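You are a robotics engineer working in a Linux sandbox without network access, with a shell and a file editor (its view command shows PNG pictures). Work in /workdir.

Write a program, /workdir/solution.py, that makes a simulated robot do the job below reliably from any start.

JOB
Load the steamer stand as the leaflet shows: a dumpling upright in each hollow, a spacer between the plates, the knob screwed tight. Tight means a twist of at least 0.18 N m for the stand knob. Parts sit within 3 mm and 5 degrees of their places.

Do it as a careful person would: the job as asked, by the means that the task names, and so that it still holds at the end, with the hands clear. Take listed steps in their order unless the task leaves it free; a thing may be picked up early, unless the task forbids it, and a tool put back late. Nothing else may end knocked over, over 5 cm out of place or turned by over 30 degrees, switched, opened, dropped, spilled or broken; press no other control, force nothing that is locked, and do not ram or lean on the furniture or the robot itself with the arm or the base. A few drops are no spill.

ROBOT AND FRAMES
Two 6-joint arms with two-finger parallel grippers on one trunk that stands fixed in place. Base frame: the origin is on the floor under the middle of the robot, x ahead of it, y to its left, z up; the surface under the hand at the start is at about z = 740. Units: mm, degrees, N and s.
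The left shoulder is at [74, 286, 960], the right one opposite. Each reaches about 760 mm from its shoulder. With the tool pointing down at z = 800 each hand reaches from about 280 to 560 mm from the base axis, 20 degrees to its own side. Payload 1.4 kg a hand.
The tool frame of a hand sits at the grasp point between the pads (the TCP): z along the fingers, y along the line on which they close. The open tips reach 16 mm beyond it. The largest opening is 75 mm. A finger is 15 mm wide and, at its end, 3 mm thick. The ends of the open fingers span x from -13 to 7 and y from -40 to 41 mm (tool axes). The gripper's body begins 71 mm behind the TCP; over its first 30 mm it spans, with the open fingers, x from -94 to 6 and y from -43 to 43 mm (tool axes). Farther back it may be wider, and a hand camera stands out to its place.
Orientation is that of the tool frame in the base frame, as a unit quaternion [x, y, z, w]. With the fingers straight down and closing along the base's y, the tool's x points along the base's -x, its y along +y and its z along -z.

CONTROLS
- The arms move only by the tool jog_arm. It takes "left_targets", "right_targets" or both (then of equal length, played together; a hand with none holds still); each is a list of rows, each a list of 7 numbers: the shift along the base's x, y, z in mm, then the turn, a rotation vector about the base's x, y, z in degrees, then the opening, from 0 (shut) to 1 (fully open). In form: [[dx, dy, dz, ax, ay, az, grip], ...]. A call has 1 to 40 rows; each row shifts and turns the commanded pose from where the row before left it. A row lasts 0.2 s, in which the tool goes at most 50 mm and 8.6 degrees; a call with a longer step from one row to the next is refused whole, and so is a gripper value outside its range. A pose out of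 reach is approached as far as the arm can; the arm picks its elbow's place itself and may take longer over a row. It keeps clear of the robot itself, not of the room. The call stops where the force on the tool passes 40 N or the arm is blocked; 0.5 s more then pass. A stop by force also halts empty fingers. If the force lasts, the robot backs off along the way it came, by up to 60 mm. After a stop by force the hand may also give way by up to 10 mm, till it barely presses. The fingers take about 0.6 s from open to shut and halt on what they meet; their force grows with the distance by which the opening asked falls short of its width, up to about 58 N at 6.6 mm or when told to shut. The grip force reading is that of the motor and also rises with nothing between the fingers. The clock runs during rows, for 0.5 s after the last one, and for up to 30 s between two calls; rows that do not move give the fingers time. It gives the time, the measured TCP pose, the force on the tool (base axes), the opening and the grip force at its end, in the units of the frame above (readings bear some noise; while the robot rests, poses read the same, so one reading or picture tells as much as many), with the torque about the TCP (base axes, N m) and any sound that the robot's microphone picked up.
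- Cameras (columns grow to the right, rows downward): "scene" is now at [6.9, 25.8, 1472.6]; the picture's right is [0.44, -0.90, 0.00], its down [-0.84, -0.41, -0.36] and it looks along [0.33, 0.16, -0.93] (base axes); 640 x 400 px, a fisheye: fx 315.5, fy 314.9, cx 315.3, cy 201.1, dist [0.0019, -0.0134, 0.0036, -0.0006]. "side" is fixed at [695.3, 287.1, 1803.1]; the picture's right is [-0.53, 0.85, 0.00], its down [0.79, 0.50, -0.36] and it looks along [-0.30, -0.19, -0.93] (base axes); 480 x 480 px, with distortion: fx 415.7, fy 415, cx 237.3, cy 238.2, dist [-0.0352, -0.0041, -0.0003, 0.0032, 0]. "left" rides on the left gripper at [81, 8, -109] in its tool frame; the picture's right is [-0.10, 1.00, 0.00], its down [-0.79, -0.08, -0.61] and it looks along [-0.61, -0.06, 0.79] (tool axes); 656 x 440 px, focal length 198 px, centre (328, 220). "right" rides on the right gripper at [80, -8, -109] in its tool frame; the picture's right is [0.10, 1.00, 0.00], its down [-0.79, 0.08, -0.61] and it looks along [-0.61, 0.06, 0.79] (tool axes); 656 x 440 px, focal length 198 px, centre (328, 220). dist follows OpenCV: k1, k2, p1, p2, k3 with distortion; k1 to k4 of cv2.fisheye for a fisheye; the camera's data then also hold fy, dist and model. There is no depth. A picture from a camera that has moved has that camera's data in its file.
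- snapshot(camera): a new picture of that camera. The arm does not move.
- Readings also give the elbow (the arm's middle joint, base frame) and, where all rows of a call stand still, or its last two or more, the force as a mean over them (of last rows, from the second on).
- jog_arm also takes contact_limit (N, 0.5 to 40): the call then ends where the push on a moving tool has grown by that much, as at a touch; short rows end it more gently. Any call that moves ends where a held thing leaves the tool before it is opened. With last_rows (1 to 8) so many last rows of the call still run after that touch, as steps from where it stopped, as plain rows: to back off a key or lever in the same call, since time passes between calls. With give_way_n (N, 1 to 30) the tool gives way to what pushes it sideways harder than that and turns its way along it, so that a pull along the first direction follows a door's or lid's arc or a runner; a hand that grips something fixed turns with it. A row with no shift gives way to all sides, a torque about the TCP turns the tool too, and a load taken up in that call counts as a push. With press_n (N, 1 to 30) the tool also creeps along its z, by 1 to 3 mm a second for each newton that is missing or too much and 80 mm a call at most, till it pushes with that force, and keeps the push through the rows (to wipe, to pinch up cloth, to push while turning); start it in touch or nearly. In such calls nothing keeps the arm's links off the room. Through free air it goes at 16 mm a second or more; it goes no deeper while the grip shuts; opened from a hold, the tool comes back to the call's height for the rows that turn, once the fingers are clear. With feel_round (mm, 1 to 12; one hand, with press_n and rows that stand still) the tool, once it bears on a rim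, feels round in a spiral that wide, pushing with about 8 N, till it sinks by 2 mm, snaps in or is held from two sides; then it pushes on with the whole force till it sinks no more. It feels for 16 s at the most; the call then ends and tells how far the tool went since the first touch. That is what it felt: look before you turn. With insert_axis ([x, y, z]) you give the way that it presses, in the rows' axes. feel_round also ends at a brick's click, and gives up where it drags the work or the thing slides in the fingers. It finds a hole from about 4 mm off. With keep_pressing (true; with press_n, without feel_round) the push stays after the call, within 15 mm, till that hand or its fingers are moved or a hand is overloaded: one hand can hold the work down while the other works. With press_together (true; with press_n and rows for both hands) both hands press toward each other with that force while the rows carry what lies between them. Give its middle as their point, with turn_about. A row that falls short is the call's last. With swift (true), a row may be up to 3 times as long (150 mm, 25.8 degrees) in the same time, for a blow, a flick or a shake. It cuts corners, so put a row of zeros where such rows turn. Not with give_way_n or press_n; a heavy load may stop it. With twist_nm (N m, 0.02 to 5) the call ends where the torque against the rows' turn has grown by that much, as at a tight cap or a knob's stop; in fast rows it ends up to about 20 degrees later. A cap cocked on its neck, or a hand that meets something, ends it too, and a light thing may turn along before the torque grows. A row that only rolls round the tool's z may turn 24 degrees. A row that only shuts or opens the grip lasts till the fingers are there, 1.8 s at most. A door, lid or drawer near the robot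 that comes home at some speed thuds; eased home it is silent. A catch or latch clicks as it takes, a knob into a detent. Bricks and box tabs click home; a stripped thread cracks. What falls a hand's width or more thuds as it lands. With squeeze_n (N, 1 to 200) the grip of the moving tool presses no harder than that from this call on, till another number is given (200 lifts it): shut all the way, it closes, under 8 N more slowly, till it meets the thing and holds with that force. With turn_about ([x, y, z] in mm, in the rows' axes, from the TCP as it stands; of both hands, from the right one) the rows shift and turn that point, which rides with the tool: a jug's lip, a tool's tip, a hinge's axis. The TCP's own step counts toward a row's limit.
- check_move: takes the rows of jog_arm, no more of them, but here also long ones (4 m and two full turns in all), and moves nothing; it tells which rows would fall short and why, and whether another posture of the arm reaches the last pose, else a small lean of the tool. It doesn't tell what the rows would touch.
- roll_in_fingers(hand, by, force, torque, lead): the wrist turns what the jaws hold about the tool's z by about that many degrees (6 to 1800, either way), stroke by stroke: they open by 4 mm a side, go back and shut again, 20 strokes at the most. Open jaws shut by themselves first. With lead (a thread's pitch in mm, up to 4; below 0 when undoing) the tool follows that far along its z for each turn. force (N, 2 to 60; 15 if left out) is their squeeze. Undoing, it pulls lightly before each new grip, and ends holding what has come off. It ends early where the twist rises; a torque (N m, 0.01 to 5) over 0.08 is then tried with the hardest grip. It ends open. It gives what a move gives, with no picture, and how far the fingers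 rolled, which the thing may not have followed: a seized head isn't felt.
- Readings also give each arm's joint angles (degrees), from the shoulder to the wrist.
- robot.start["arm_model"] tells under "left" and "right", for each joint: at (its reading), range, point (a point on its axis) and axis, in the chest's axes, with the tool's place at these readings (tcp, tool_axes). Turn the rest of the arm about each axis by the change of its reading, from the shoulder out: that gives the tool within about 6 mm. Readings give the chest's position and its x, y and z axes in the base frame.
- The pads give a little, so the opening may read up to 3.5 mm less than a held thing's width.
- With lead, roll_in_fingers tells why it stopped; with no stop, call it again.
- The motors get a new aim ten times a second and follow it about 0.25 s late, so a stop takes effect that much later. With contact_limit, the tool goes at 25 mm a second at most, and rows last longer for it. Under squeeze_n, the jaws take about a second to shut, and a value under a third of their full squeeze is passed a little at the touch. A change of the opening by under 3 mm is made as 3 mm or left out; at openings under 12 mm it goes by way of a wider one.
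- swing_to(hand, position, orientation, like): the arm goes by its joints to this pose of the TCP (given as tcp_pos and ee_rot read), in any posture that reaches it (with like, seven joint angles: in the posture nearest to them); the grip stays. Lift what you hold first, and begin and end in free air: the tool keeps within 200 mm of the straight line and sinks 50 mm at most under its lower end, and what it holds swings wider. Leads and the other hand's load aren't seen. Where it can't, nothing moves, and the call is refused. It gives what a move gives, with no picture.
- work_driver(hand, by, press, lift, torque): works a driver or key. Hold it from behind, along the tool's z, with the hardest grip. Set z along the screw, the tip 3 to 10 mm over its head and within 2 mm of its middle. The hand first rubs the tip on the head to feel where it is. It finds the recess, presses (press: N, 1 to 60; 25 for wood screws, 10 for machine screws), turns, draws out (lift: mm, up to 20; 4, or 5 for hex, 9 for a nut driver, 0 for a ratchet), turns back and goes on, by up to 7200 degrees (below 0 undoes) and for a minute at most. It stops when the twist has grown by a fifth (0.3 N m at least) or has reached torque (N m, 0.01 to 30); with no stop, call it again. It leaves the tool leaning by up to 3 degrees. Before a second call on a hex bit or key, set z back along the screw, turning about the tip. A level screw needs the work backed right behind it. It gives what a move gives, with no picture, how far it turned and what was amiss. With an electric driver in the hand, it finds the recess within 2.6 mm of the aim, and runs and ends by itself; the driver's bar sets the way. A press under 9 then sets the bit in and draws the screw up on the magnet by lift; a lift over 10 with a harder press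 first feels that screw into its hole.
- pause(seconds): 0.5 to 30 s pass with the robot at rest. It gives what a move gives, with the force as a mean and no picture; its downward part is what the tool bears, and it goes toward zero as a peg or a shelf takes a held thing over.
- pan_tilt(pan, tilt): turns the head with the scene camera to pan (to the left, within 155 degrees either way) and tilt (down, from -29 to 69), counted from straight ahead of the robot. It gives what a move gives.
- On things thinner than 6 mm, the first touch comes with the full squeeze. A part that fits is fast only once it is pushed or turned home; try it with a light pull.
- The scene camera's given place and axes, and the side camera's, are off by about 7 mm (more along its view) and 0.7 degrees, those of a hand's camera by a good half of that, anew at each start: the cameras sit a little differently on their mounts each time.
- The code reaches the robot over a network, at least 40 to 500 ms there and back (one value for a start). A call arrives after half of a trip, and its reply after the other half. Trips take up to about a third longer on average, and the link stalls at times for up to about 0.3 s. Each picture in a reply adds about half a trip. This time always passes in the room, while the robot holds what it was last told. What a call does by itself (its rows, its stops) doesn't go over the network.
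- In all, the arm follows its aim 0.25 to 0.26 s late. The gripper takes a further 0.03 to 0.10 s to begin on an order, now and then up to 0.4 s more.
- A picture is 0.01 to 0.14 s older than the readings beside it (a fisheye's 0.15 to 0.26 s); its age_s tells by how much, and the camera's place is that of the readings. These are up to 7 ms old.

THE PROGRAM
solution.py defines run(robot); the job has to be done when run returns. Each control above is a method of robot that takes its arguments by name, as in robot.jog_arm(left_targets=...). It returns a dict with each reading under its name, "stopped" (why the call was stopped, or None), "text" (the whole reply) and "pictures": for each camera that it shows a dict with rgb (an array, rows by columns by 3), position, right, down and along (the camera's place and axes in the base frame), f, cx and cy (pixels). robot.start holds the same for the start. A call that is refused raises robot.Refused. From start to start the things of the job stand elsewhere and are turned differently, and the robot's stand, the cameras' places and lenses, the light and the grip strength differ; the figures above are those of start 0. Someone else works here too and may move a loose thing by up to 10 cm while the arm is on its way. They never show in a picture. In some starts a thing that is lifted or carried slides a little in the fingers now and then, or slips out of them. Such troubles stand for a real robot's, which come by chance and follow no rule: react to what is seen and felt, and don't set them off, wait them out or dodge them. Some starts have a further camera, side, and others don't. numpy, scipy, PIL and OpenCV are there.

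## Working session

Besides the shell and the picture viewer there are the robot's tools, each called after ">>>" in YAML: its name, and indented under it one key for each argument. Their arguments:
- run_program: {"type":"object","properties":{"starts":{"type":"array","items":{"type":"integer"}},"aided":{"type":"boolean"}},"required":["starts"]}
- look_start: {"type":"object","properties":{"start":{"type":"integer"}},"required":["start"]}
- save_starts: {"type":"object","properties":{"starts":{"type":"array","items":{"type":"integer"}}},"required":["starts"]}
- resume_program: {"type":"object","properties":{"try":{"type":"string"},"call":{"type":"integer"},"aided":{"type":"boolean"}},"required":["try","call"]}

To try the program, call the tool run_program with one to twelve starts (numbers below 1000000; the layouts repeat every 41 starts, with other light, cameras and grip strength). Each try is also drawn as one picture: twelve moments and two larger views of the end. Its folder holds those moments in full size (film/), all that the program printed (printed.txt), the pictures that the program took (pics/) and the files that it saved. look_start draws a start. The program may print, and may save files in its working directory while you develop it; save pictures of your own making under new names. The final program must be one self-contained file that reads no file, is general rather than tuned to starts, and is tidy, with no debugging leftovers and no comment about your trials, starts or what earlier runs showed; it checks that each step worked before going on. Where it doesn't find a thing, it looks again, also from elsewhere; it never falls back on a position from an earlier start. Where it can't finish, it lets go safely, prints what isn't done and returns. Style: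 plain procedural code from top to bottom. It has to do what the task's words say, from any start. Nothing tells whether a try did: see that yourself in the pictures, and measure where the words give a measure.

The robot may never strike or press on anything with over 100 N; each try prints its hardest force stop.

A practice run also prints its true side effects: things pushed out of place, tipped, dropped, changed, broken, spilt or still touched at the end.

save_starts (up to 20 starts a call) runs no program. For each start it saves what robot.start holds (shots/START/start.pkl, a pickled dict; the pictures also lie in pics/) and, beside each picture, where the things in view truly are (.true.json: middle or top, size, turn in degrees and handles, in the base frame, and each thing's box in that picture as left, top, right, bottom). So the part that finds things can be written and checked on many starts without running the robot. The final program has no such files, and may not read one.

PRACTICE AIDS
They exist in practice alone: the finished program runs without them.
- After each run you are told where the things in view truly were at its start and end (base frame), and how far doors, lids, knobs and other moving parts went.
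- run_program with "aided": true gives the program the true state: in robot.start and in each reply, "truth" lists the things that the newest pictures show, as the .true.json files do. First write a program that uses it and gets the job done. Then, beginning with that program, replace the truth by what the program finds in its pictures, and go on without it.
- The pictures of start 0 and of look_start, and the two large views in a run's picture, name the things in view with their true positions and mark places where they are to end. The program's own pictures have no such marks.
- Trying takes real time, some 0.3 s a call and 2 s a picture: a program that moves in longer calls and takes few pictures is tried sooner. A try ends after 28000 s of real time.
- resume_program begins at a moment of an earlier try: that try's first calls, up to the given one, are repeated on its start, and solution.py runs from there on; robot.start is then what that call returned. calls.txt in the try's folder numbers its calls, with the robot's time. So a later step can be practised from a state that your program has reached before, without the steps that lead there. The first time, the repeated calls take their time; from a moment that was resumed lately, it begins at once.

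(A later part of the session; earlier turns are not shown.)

```bash
cd /workdir && cp -r src bak/s046 && ls && wc -l src/*.py && cat build.sh && cat ex13.py && cat ex4.py
```

```text
aik.py
ba0.py
bak
build.sh
cl.py
devlib.py
dn.py
e1.py
ed.py
en.py
ex1.py
ex10.py
ex11.py
ex12.py
ex13.py
ex2.py
ex3.py
ex4.py
ex5.py
ex6.py
ex7.py
ex8.py
ex9.py
fd.pkl
fd1.py
fd2.py
fit0.py
fit1.py
fr0.py
fr1.py
fr2.py
g1.py
g15.py
g2.py
g3.py
g4.py
g5.py
gr.py
gs.py
gs2.py
gs3.py
gs4.py
gs5.py
gv.py
gz.py
hb.py
hb2.py
hb3.py
hol.pkl
hv.py
kin.py
lg.py
lst.py
m1.py
m2.py
m3.py
m4.py
m5.py
m6.py
nz.py
nz2.py
nz3.py
nz4.py
o0.txt
o1.txt
o2.txt
off.py
pe.py
pe2.py
pe3.py
pe4.py
pics
pl.pkl
pl0.py
pl1.py
pl2.py
pl3.py
pl4.py
pl5.py
ps.pkl
pt.py
pw.py
q1.py
q2.py
q3.py
q4.py
q5.py
rp.py
runs
shots
show.py
sight9.pkl
sl.py
slam0.py
solution.py
sp1.py
src
start0
states.txt
t1.py
t2.py
t3.py
t4.py
th.py
tr.py
u1.py
u2.py
u3.py
v
vw.py
    95 src/dev.py
   229 src/p1_kin.py
   218 src/p2_motion.py
   305 src/p3_calib.py
   465 src/p4_things.py
   246 src/p5_plan.py
   472 src/p6_skills.py
   568 src/p7_job.py
  2598 total
#!/bin/bash
# ./build.sh            -> final program; ./build.sh FILE -> dev build with FILE as main (defines body(robot))
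cd /workdir
if [ -z "$1" ]; then cat src/p*.py > solution.py
else (cat src/p*.py src/dev.py $1; echo; echo "def run(robot): dev_run(robot, body)") > solution.py; fi
python3 -c "import ast;ast.parse(open('solution.py').read())" && wc -l solution.py
def body(robot):
    global next_step
    real=next_step
    next_step=lambda: None if W.gathered else real()
    _run(robot)
    say('LEFT',[(t.kind,round(reach_to(t)),round(lean_of(t))) for t in obstacles() if reach_to(t)>600]); _print(LOG[-1])
def body(robot): _run(robot)
```

```bash
cd /workdir && cat src/p7_job.py
```

```text
# ---------------------------------------------------------------- planning a transfer

def ways_to_put(kind, base, rise):
    """Every arm and hold that can lower such a part onto base, with the cost of each heading."""
    ways, solids = [], [thing for thing in obstacles() if thing not in astray()]
    for arm in W.arms.values():
        for rank, tilt in enumerate(tilt for tilt in HOLDS[kind].tilts if tilt <= 45):
            load = ideal_load(kind, tilt)
            costs = heading_costs(arm, load, base, rise, HOLDS[kind].slack / 2, solids) + HOLDS[kind].reluctance * rank
            if np.isfinite(costs.min()):
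                ways.append(Record(arm=arm, load=load, costs=costs))
    return ways


def ways_to_screw():
    """Every arm and hold that gives the knob long strokes; it is put on where a stroke begins."""
    ways = []
    for arm in W.arms.values():
        for rank, tilt in enumerate(HOLDS["knob"].tilts[:3]):
            load = ideal_load("knob", tilt)
            first, last = stroke_range(arm, load)
            if first - last > 80:
                costs = np.where(abs(wrap(HEADINGS - first + 10)) <= 5, 1200 / (first - last) + 0.2 * rank, np.inf)
                ways.append(Record(arm=arm, load=load, costs=costs))
    return ways


def best_transfer(thing, ways, yaw=None):
    """The cheapest way that can also pick the thing up, with the heading for that; or None."""
    best = None
    for way in sorted(ways, key=lambda way: way.costs.min()):
        if best and way.costs.min() + 3.8 > best.cost:
            break
        spin = 0 if yaw is None else wrap(yaw - yaw_of(thing), 90)
        picks = heading_costs(way.arm, way.load, thing.place, HOVER, HOLDS[thing.kind].slack, obstacles(thing), HEADINGS - spin)
        total = picks[:, None] + way.costs + abs(wrap(HEADINGS[:, None] - HEADINGS)) / 400
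        if yaw is not None:  # a plate has to end at that yaw, and sits fast in the jaws only by two of its hub's eight flats
            total += 3 * ramp(abs(wrap(HEADINGS[:, None] - yaw - 22.5, 45)), 4, 10)
            total[(HEADINGS[:, None] - HEADINGS) % 90 != 0] = np.inf
        if np.isfinite(total.min()) and (best is None or total.min() < best.cost):
            best = Record(**vars(way), cost=total.min(), thing=thing, pick=HEADINGS[np.argmin(total.min(1))] - spin)
    return best


def best_heading(arm, base, rise, yaw=None):
    """The handiest heading for lowering the part that is held onto base."""
    headings = HEADINGS
    if yaw is not None:
        headings = yaw - yaw_of(in_room(arm.load, pose_for(arm.load, base, 0.0))) + np.arange(0, 360, 90)
    now = bearing(tool_pose(arm)[1][:, 1]) - 90
    costs = heading_costs(arm, arm.load, base, rise, HOLDS[arm.load.kind].slack / 2, obstacles(), headings)
    if not np.isfinite(costs.min()):
        raise Trouble(f"the {arm.load.kind} cannot be put in its place as it is held")
    return headings[np.argmin(costs + abs(wrap(headings - now)) / 400)]


def nearest_arm(place):
    return min(W.arms.values(), key=lambda arm: length((place - arm.foot)[:2]))


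def reach_to(thing):
    return length((waist_of(thing) - nearest_arm(thing.place).foot)[:2])


def reach_costs(arm, load, bases):
    """How awkward it is for the joints alone to take a part from each of these places."""
    headings = bearing(bases - arm.foot)[:, None] + np.arange(-90, 91, 30)
    places, axes = pose_for(load, bases[:, None], headings)
    spare = np.minimum(*(spare_angle(arm, motor_angles(arm, places + up * UP, axes)) for up in (0, HOVER))).max(1)
    return np.where(spare > 3, 60 / np.clip(spare, 3, 25), np.inf)


def free_places(thing):
    """Where a part could be put, and what speaks against each place; dumplings belong on the leaf."""
    step = 2 if thing.kind == "stand" else 4
    places = PLAN[::step, ::step].reshape(-1, 3)
    on_leaf = plan_value(W.room_on_leaf, places) * (thing.kind == "dumpling")
    room = np.maximum(plan_value(W.room_on_table, places), on_leaf) - RADIUS[thing.kind]
    for other in obstacles(thing):
        radii = sum(RADIUS["plate" if kind == "stand" else kind] for kind in (thing.kind, other.kind))
        room = np.minimum(room, length((places - other.place)[:, :2]) - radii)
    costs = 2.5 * ramp(room, 40, 12) + 12 * (on_leaf <= 0) * (thing.kind == "dumpling")
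    return (places + 4 * UP * (on_leaf > 0)[:, None])[room > 10], costs[room > 10]


def bases_at(places, load):
    """Where a load's base is as it touches down at these places."""
    return places if load.tilt is None else places - UP * (CLOUDS[load.kind] @ (attitude(0, load.tilt) @ load.axes)[2]).min()


def best_put(arm, load, thing, places, costs, then=None):
    """The cheapest of the most promising places, as cost, base and heading. A hold that has to work there next is given as load and turn."""
    best, bases, costs = (np.inf, None, None), bases_at(places, load), costs.copy()
    for _ in range(24):
        n = np.argmin(costs)
        if not costs[n] + 3.8 < best[0]:
            break
        puts = sum(heading_costs(arm, hold, bases[n], HOVER, HOLDS[thing.kind].slack, obstacles(thing), HEADINGS + turned)
                   for hold, turned in [(load, 0)] + ([then] if then else []))
        best = min(best, (costs[n] + puts.min(), bases[n], HEADINGS[np.argmin(puts)]), key=lambda option: option[0])
        costs[length(places - places[n]) < (20 if np.isfinite(puts.min()) else 35)] = np.inf
    return best


def ways_to_pick(thing):
    """Every arm and hold that can take an upright part, with the best heading and its cost."""
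    ways = []
    for arm, (rank, tilt) in product(W.arms.values(), enumerate(HOLDS[thing.kind].tilts)):
        load, headings = ideal_load(thing.kind, tilt), bearing(thing.place - arm.foot) + HEADINGS / (4 if tilt > 50 else 1)
        costs = heading_costs(arm, load, thing.place, HOVER, HOLDS[thing.kind].slack, obstacles(thing), headings)
        if np.isfinite(costs.min()):
            reluctance = 0.3 * HOLDS[thing.kind].reluctance * rank + stretch_of(thing.kind, tilt)
            ways.append((arm, load, headings[np.argmin(costs)], costs.min() + reluctance))
    return ways


def shift_thing(thing, places, wishes):
    """Move a loose part to one of these places; wishes gives the cost of each. Says whether there was a way."""
    options = [(wishes + reach_costs(arm, load, places) + cost, arm, load, pick) for arm, load, pick, cost in ways_to_pick(thing)]
    best = None
    for costs, arm, load, pick in sorted(options, key=lambda option: option[0].min()):
        if best is None or costs.min() + 3.8 < best[0]:
            cost, place, put = best_put(arm, load, thing, places, costs)
            if np.isfinite(cost) and (best is None or cost < best[0]):
                best = cost, arm, load, pick, place, put
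    if best is None:
        return False
    _, arm, load, pick, place, put = best
    note("SHIFT", thing.kind, thing.place, "->", place, arm.name, "tilt %.0f" % tilt_of(load), pick, put, "cost %.1f" % best[0])
    if hover_over(arm, thing, load, pick):
        take(arm, thing, load, pick)
        put_down(arm, place, put)
    return True


def set_aside(arm):
    """Put what the hand holds down on a free place nearby."""
    places, cramped = free_places(arm.load.thing)
    costs = cramped + reach_costs(arm, arm.load, bases_at(places, arm.load)) + length(places - tool_pose(arm)[0]) / 150
    cost, base, heading = best_put(arm, arm.load, arm.load.thing, places, costs)
    if not np.isfinite(cost):
        raise Trouble(f"there is no place to put the {arm.load.kind} down")
    arm.load.thing.sure = False
    put_down(arm, base, heading)


def ways_to_pitch(thing):
    """For each arm and each tilt that it may end with, the best hold on a fallen part; the cheapest first.

    Jaws that come askew turn a hard part till it lies square between them; a spacer also end to end.
    """
    askew = wrap(HEADINGS, 90 if thing.kind == "spacer" else 180) * (20 < lean_of(thing) < 160)
    picks, ways = bearing(thing.axes[:, 2]) + HEADINGS, {}
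    tilts = PITCHES + {"dumpling": (), "spacer": (54, 57), "knob": (54, 57)}[thing.kind]
    for arm, first, depth in product(W.arms.values(), tilts, (7, 3.5)):
        centred = fallen_load(thing, 0, first, depth)
        centred.place = waist_of(centred)
        costs = heading_costs(arm, centred, waist_of(thing), HOVER, HOLDS[thing.kind].slack, obstacles(thing), picks)
        for n in np.flatnonzero(np.isfinite(costs) & (abs(askew) <= 30)):
            spin = askew[n] * (thing.kind != "dumpling")
            load = fallen_load(thing, picks[n] - spin, first, depth)
            for last in PITCHES if first in PITCHES else (50,):
                left = lean_of(in_room(load, (0, attitude(0, last))))
                left = min(left, 180 - left) if thing.kind == "spacer" else left
                cost = costs[n] + abs(askew[n]) / 15 + 7 / depth + max(left, 10) / 6 + 8 * (left > SMALL[thing.kind]) + abs(last - first) / 60
                if (arm.name, last) not in ways or cost < ways[arm.name, last].cost:
                    ways[arm.name, last] = Record(arm=arm, load=load, pick=picks[n], spin=spin, last=last, left=left, cost=cost)
    return sorted(ways.values(), key=lambda way: way.cost)


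def set_upright(thing):
    """Pitch a fallen part up till it can right itself, or lay it down so that the hand can do that next. Says whether there was a way."""
    places, cramped = free_places(thing)
    for way in ways_to_pitch(thing):
        pitched = Record(**{**vars(way.load), "tilt": way.last})
        laid = in_room(pitched, (0, attitude(0, way.last)))
        further = bearing(laid.axes[:, 2]) + 180
        then = (fallen_load(laid, further, max(PITCHES)), further) if way.left > SMALL[thing.kind] else None
        costs = cramped / 2 + reach_costs(way.arm, pitched, bases_at(places, pitched)) + length(places - thing.place) / 150
        cost, base, heading = best_put(way.arm, pitched, thing, places, costs, then)
        if np.isfinite(cost):
            note("UPRIGHT", thing.kind, thing.place, "%d %d" % (lean_of(thing), bearing(thing.axes[:, 2])), "->", base, way.arm.name, "pick %d" % way.pick, way.spin, way.load.tilt, way.last, "left %d" % way.left, heading, "cost %.1f %.1f" % (way.cost, cost))
            if hover_over(way.arm, thing, way.load, way.pick):
                squared = moved(thing, np.r_[np.zeros(5), way.spin], waist_of(thing))
                thing.place, thing.axes = squared.place, squared.axes
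                take(way.arm, thing, way.load, way.pick)
                way.arm.load.tilt = way.last
                put_down(way.arm, bases_at(at_height(base, support_height(thing.kind, base)), way.arm.load), heading)
            return True
    return False


def bring_nearer(thing, ways):
    """Stand a part where one of these ways can pick it up. Says whether there was a way."""
    places, cramped = free_places(thing)
    wishes = np.min([np.minimum(reach_costs(way.arm, way.load, places), length(places - way.arm.foot) / 10) + way.costs.min() for way in ways], 0)
    away = length(places - thing.place)
    return shift_thing(thing, places, wishes + cramped + away / 300 + 99 * (away < 30))


def clear_round(thing):
    """Move a loose neighbour away that keeps the hands from a part. Says whether there is one that can be moved."""
    def graspable_without(others):
        things, W.things = W.things, [each for each in W.things if each not in others]
        found = ways_to_pitch(thing) if fallen(thing) else ways_to_pick(thing)
        W.things = things
        return bool(found)

    near = [other for other in obstacles(thing) if not other.done and length(other.place - thing.place) < 160 + RADIUS[other.kind]]
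    if near and graspable_without(near):
        for other in sorted(near, key=lambda other: (not graspable_without([other]), length(other.place - thing.place))):
            places, cramped = free_places(other)
            wishes = cramped + 20 * ramp(length(places - thing.place) - RADIUS[other.kind], 200, 80) + length(places - other.place) / 150
            if set_upright(other) if fallen(other) else shift_thing(other, places, wishes):
                return True
    return False


def fetch(kind, ways, yaw=None):
    """Pick up the handiest part of a kind, after bringing one within reach if need be. Returns the arm."""
    for arm in W.arms.values():
        if arm.load and arm.load.kind == kind and arm.load.tilt is None:
            if any(way.arm is arm and abs(tilt_of(way.load) - tilt_of(arm.load)) < 8 for way in ways):
                make_room_for(arm)
                return arm
        if arm.load:
            set_aside(arm)
    if not ways:
        raise Trouble(f"neither arm can put the {kind} in its place")
    for _ in range(10):
        if any(set_upright(thing) for thing in loose(kind) if fallen(thing)):
            continue
        things = sorted((thing for thing in loose(kind) if not fallen(thing)), key=lambda thing: length(thing.place - W.stand.place))
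        plans = [plan for plan in (best_transfer(thing, ways, yaw) for thing in things[:4]) if plan]
        plan = min(plans, key=lambda plan: plan.cost + things.index(plan.thing) / 2, default=None)
        awkward = plan is None or plan.cost > min(way.costs.min() for way in ways) + 16
        if awkward and any(bring_nearer(thing, ways) for thing in things):
            continue
        if plan is None and any(clear_round(thing) for thing in loose(kind)):
            continue
        if plan is None:
            raise Trouble(f"neither arm can take the {kind}" if loose(kind) else f"no {kind} has been found")
        note("FETCH", kind, plan.thing.place, plan.arm.name, "tilt %.0f" % tilt_of(plan.load), "pick %.0f" % plan.pick, "cost %.1f" % plan.cost)
        if hover_over(plan.arm, plan.thing, plan.load, plan.pick):
            take(plan.arm, plan.thing, plan.load, plan.pick)
            return plan.arm
    raise Trouble(f"no {kind} could be brought within reach")


# ---------------------------------------------------------------- the steps of the job

def stand_cost(places):
    near, far = np.sort([length((places - arm.foot)[..., :2]) for arm in W.arms.values()], 0)
    return np.maximum(near - 365, 0) / 5 + np.maximum(310 - near, 0) / 5 + np.maximum(far - 400, 0) / 40


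def place_stand():
    """Move the stand to where the arms can work from above its rod."""
    if "stand" in missing():
        raise Trouble("the stand has not been found")
    empty_hands()
    places, cramped = free_places(W.stand)
    wishes = stand_cost(places) + cramped + length(places - W.stand.place) / 100
    W.stand_moves += 1
    if stand_cost(W.stand.place) < wishes.min() + 1 + W.stand_moves:
        W.stand.done = True
    elif not (shift_thing(W.stand, places, wishes) or clear_round(W.stand)):
        raise Trouble("neither arm can move the stand")


def gather():
    """Bring a part nearer that takes a stretched arm, while the stack is not yet in that arm's way."""
    empty_hands()
    for thing in sorted(obstacles(), key=reach_to):
        way = Record(arm=nearest_arm(W.stand.place), load=ideal_load(thing.kind, 0), costs=np.zeros(1))
        if reach_to(thing) > 640 and not fallen(thing) and (bring_nearer(thing, [way]) or clear_round(thing)):
            return
    W.gathered = True


def add_plate():
    yaw = yaw_of(stack("plate")[0]) if stack("plate") else bearing(W.stand.place - nearest_arm(W.stand.place).foot)
    rise = (rod_top() - seat())[2] + 22
    arm = fetch("plate", ways_to_put("plate", seat(), rise), yaw)
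    thread_on(arm, best_heading(arm, seat(), rise, yaw), yaw)


def twist_of_top_plate():
    return wrap(yaw_of(stack("plate")[0]) - yaw_of(stack("plate")[-1]), 90)


def turn_plate():
    """Turn the top plate on the rod till its hollows lie over those of the first."""
    plate, options = stack("plate")[-1], []
    rise, slack = rod_top()[2] - plate.place[2] + 22, HOLDS["plate"].slack
    solids = [thing for thing in obstacles(plate) if thing.kind != "spacer" or not thing.done]
    for arm, tilt in product(W.arms.values(), HOLDS["plate"].tilts[:6]):
        load = ideal_load("plate", tilt)
        costs = heading_costs(arm, load, plate.place, rise, slack, solids) + reach_costs(arm, load, plate.place[None])
        options.append((costs.min() + abs(tilt) / 20, arm, load, HEADINGS[np.argmin(costs)]))
    cost, arm, load, heading = min(options, key=lambda option: option[0])
    if not np.isfinite(cost):
        raise Trouble("neither arm can turn the top plate")
    note("TURN", twist_of_top_plate(), arm.name, tilt_of(load), heading, cost)
    make_room_for(arm)
    jaws(arm, HOLDS["plate"].width + slack)
    travel(arm, *pose_for(load, plate.place + rise * UP, heading))
    spot_stand(look(arm))
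    twist = twist_of_top_plate()
    glide(arm, *pose_for(load, plate.place + 14 * UP, heading))
    come_down(arm, *pose_for(load, plate.place, heading), (2.5, 2.2), load.place)
    jaws(arm, 0, HOLDS["plate"].squeeze)
    glide(arm, *pose_for(load, plate.place + UP, heading + twist), 0.2, False)
    spin_about_rod(top_layer(), twist)
    jaws(arm, HOLDS["plate"].width + slack / 2)
    leave_rod(arm)


def add_spacer():
    rise = (rod_top() - seat())[2] + 22
    arm = fetch("spacer", ways_to_put("spacer", seat(), rise))
    thread_on(arm, best_heading(arm, seat(), rise))


def add_dumpling():
    number = empty_hollows()[0]
    arm = fetch("dumpling", ways_to_put("dumpling", hollows()[number], HOVER))
    nest(arm, number, best_heading(arm, hollows()[number], HOVER))


def add_knob():
    arm = fetch("knob", ways_to_screw())
    onto_rod(arm, stroke_range(arm, arm.load)[0])
    knob = arm.load.thing
    knob.place, knob.done, W.turned = seat() + THREAD_LENGTH * UP, True, 0.0
    screw_tight(arm, ideal_load("knob", tilt_of(arm.load)))


def tighten_knob():
    """Take up the screwing again with the knob already on the rod."""
    way = min(ways_to_screw(), key=lambda way: way.costs.min(), default=None)
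    if way is None:
        raise Trouble("neither arm can turn the knob")
    make_room_for(way.arm)
    jaws(way.arm, HOLDS["knob"].width + HOLDS["knob"].slack)
    place, axes = pose_for(way.load, stack("knob")[0].place, stroke_range(way.arm, way.load)[0])
    travel(way.arm, place + 30 * UP, axes)
    screw_tight(way.arm, way.load)


def next_kind():
    """The kind of part that the leaflet asks for next; None once all are on."""
    plates, spacers = len(stack("plate")), len(stack("spacer"))
    if not stack("stand"):
        return "stand"
    if plates and empty_hollows():
        return "dumpling"
    if plates < COUNT["plate"]:
        return "plate" if plates == spacers else "spacer"
    return None if stack("knob") else "knob"


def next_step():
    """What is to be done next; None when all is done."""
    if stack("plate") and not stack("knob") and abs(twist_of_top_plate()) > 3.5:
        return turn_plate
    if stack("stand") and not W.gathered:
        return gather
    steps = {"stand": place_stand, "plate": add_plate, "dumpling": add_dumpling, "spacer": add_spacer, "knob": add_knob}
    return steps[next_kind()] if next_kind() else None if W.tight else tighten_knob


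# ---------------------------------------------------------------- searching and recovering

def missing():
    return [kind for kind in COUNT if sum(thing.kind == kind for thing in W.things) < COUNT[kind]]


def review(thing):
    """Look closely at a small part that has been dropped, moved or perhaps hit."""
    view = next(views_of(waist_of(thing)), None)
    if view is None:
        W.mirages.append(lose(thing))
        raise Trouble(f"neither hand gets near the {thing.kind}")
    if thing.done:
        spot_stand(view)
    spot_or_lose(view, thing)
    thing.done = thing.done and sits_right(thing, 4.0)


def welcome(found):
    """Take in a part that a search has turned up, unless it cannot be there or a closer look shows that it is not."""
    level = support_height(found.kind, found.place)
    others = [other for other in obstacles() if other.place[2] + HEIGHT[other.kind] > level and not lies_on(other, found.kind, found.place)]
    apart = all(length((waist_of(found) - waist_of(other))[:2]) > 0.8 * (RADIUS[found.kind] + RADIUS[other.kind]) for other in others)
    mirages = sum(other.kind == found.kind and length(other.place - found.place) < 12 for other in W.mirages)
    leaflet = found.kind not in FALLEN and plan_value(W.to_leaflet, found.place) < 3
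    if found.kind in missing() and apart and mirages < 3 and not leaflet and plan_value(W.on_table, found.place):
        found.sure = not W.surveyed
        W.things.append(found)
        W.stand = found if found.kind == "stand" else W.stand
        note("found", found.kind, found.place, lean_of(found), vs_truth(found))
        if found.kind in SMALL and not found.sure:
            lost_at = W.lost_at
            with suppress(Trouble):
                review(found)
            W.lost_at = lost_at


def search_plate(view, plate):
    """Take in the small parts that lie on a plate."""
    for kind in set(missing()) & set(SMALL):
        if plate.done:
            spot_stand(view)
        else:
            spot(view, plate)
        others = in_the_way(view, kind, plate.place)
        if kind == "dumpling":
            candidates = [scan_for_dumpling(view, plate, [other for other in others if other.kind == kind])]
        else:
            candidates = [identify(view, kind, found.place, others) for found in find_shapes(view, kind, plate.place, 70, others, plate.place[2] + 7)[:2]]
        for found in candidates:
            if found and lies_on(plate, kind, found.place):
                welcome(found)


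def search_view(view):
    """Take in the missing parts that a picture shows."""
    def close_to(place):
        offset = place - view.place
        return view.camera in HANDS and length(offset) < 330 and unit(offset) @ view.axes[:, 2] > 0.65

    if next_kind() in {"plate", "spacer", "knob"} & set(missing()) and not W.stand_lost and close_to(seat()):
        if length((W.lost_at - seat())[:2]) < 30:  # it may have slipped from the fingers and down the rod
            found = on_the_rod(view, next_kind(), seat() + THREAD_LENGTH * UP * (next_kind() == "knob"))
            W.things += [found] if found else []
    for plate in stack("plate")[-1:] * (not W.stand_lost) + loose("plate"):
        if close_to(plate.place):
            search_plate(view, plate)
    for kind in missing():
        for found in find_shapes(view, kind, (450, 100), 600, obstacles() + held_things(view) if W.surveyed else ()):
            welcome(found)
    if W.stand_lost:
        top = (stack("plate") or [W.stand])[-1]
        others = [thing for thing in obstacles() if not thing.done] + held_things(view)
        for found in find_shapes(view, top.kind, top.place, 130, others, top.place[2])[:1]:
            shift = found.place - top.place
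            for thing in stack():
                thing.place = thing.place + shift
            W.stand_lost, W.stand.done = False, top is not W.stand
            note("found the stand", shift, view.camera)


def search_views():
    """Pictures for a search: with the hands as they are, with the head, of each plate, then from all round."""
    for arm in W.arms.values():
        if not parked(arm):
            yield look(arm)
    plates = sorted(stack("plate")[-1:] + loose("plate"), key=lambda plate: length((plate.place - W.lost_at)[:2]))
    if stack("stand") and not W.stand_lost and length((W.lost_at - seat())[:2]) < 110:
        yield from islice(views_of(seat()), 2)
    make_room_for(None)
    yield head_view(10, 55)
    for plate in plates if set(missing()) & set(SMALL) else ():
        yield from islice(views_of(plate.place + DECK * UP), 3)
    for pan in (-15, 35):
        make_room_for(None)
        yield head_view(pan, 62)
    stations = [(arm, *survey_pose(arm, *station)) for arm in W.arms.values() for station in SURVEY]
    for arm, place, axes in sorted(stations, key=lambda station: (length(station[0].foot - W.lost_at), length(station[1] - W.lost_at))):
        make_room_for(arm)
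        with suppress(NoWay):
            travel(arm, place + 25 * UP, axes)
            yield look(arm)


def search():
    views = search_views()
    while (missing() or W.stand_lost) and (view := next(views, None)):
        search_view(view)
    if W.stand_lost:
        raise Trouble("the search has not found the stand")
    for thing in obstacles():
        if thing.kind in SMALL and not thing.sure:
            review(thing)


def clear_hands():
    """After a step has failed: let go of what is in its place or has left the fingers, and lift the hands clear."""
    for arm in W.arms.values():
        if arm.load and arm.load.thing.done:
            let_go(arm, arm.load.thing.place)
        elif arm.load and not still_holds(arm):
            arm.load.thing.place = in_room(arm.load, tool_pose(arm)).place
            lose(arm.load.thing)
            arm.load, arm.bears = None, 0.0
            for thing in obstacles():
                exposed = not thing.done or (thing.kind == "dumpling" and thing.place[2] > stack("plate")[-1].place[2])
                thing.sure = thing.sure and not (exposed and length((thing.place - W.lost_at)[:2]) < 50)
        elif arm.load and arm.slips > 1:
            jaws(arm, 0, HOLDS[arm.load.kind].squeeze)
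        if arm.shut and not arm.load:
            jaws(arm, min(max(arm.width + 14, 36), JAW_SPAN))
        if not parked(arm):
            lift_clear(arm, 0)


def empty_hands():
    for arm in W.arms.values():
        if arm.load:
            set_aside(arm)


def work():
    """Take the steps in their order; after one that fails, find out how things lie and go on from there."""
    failures = in_a_row = in_vain = 0
    while in_a_row or next_step():
        checkpoint()
        try:
            if in_a_row:
                clear_hands()
                search()
                in_vain = in_vain + 1 if next_kind() in missing() and not loose(next_kind()) else 0
                if in_a_row % 2 == 0:
                    empty_hands()
            if next_step():
                next_step()()
            in_a_row = 0
        except Trouble as trouble:
            failures, in_a_row = failures + 1, in_a_row + 1
            if in_a_row > 8 or in_vain > 2 or failures > 50:
                raise
            print(f"Trying again: {trouble}.")


def wake(robot):
    vars(W).clear()
    vars(W).update(robot=robot, random=np.random.default_rng(0), arms={name: new_arm(name, robot.start) for name in HANDS},
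                   lean=np.zeros(3), fit=np.zeros(79), sightings={name: [] for name in HANDS},
                   map_places=np.zeros((0, 2)), map_looks=np.zeros((0, 128), np.float32), things=[], mirages=[], surveyed=False,
                   stand=None, stand_moves=0, stand_lost=False, lost_at=np.array([450, 100, TABLE]), gathered=False, turned=0.0, tight=False)


def survey():
    """Map the table and find the parts."""
    view = head_view()
    map_fixtures(view)
    search_view(view)
    W.surveyed = True
    search()


def run(robot):
    wake(robot)
    try:
        calibrate()
        survey()
        work()
        print("The steamer stand is loaded and its knob is tight.")
    except Trouble as trouble:
        left = [f"{COUNT[kind] - len(stack(kind))} x {kind}" for kind in list(COUNT)[1:] if len(stack(kind)) < COUNT[kind]]
        print(f"Giving up: {trouble}. Not done: {', '.join(left + ['tightening the knob'])}.")
    if W.surveyed:
        for wind_down in (clear_hands, empty_hands, lambda: make_room_for(None)):
            with suppress(Trouble):
                wind_down()
```

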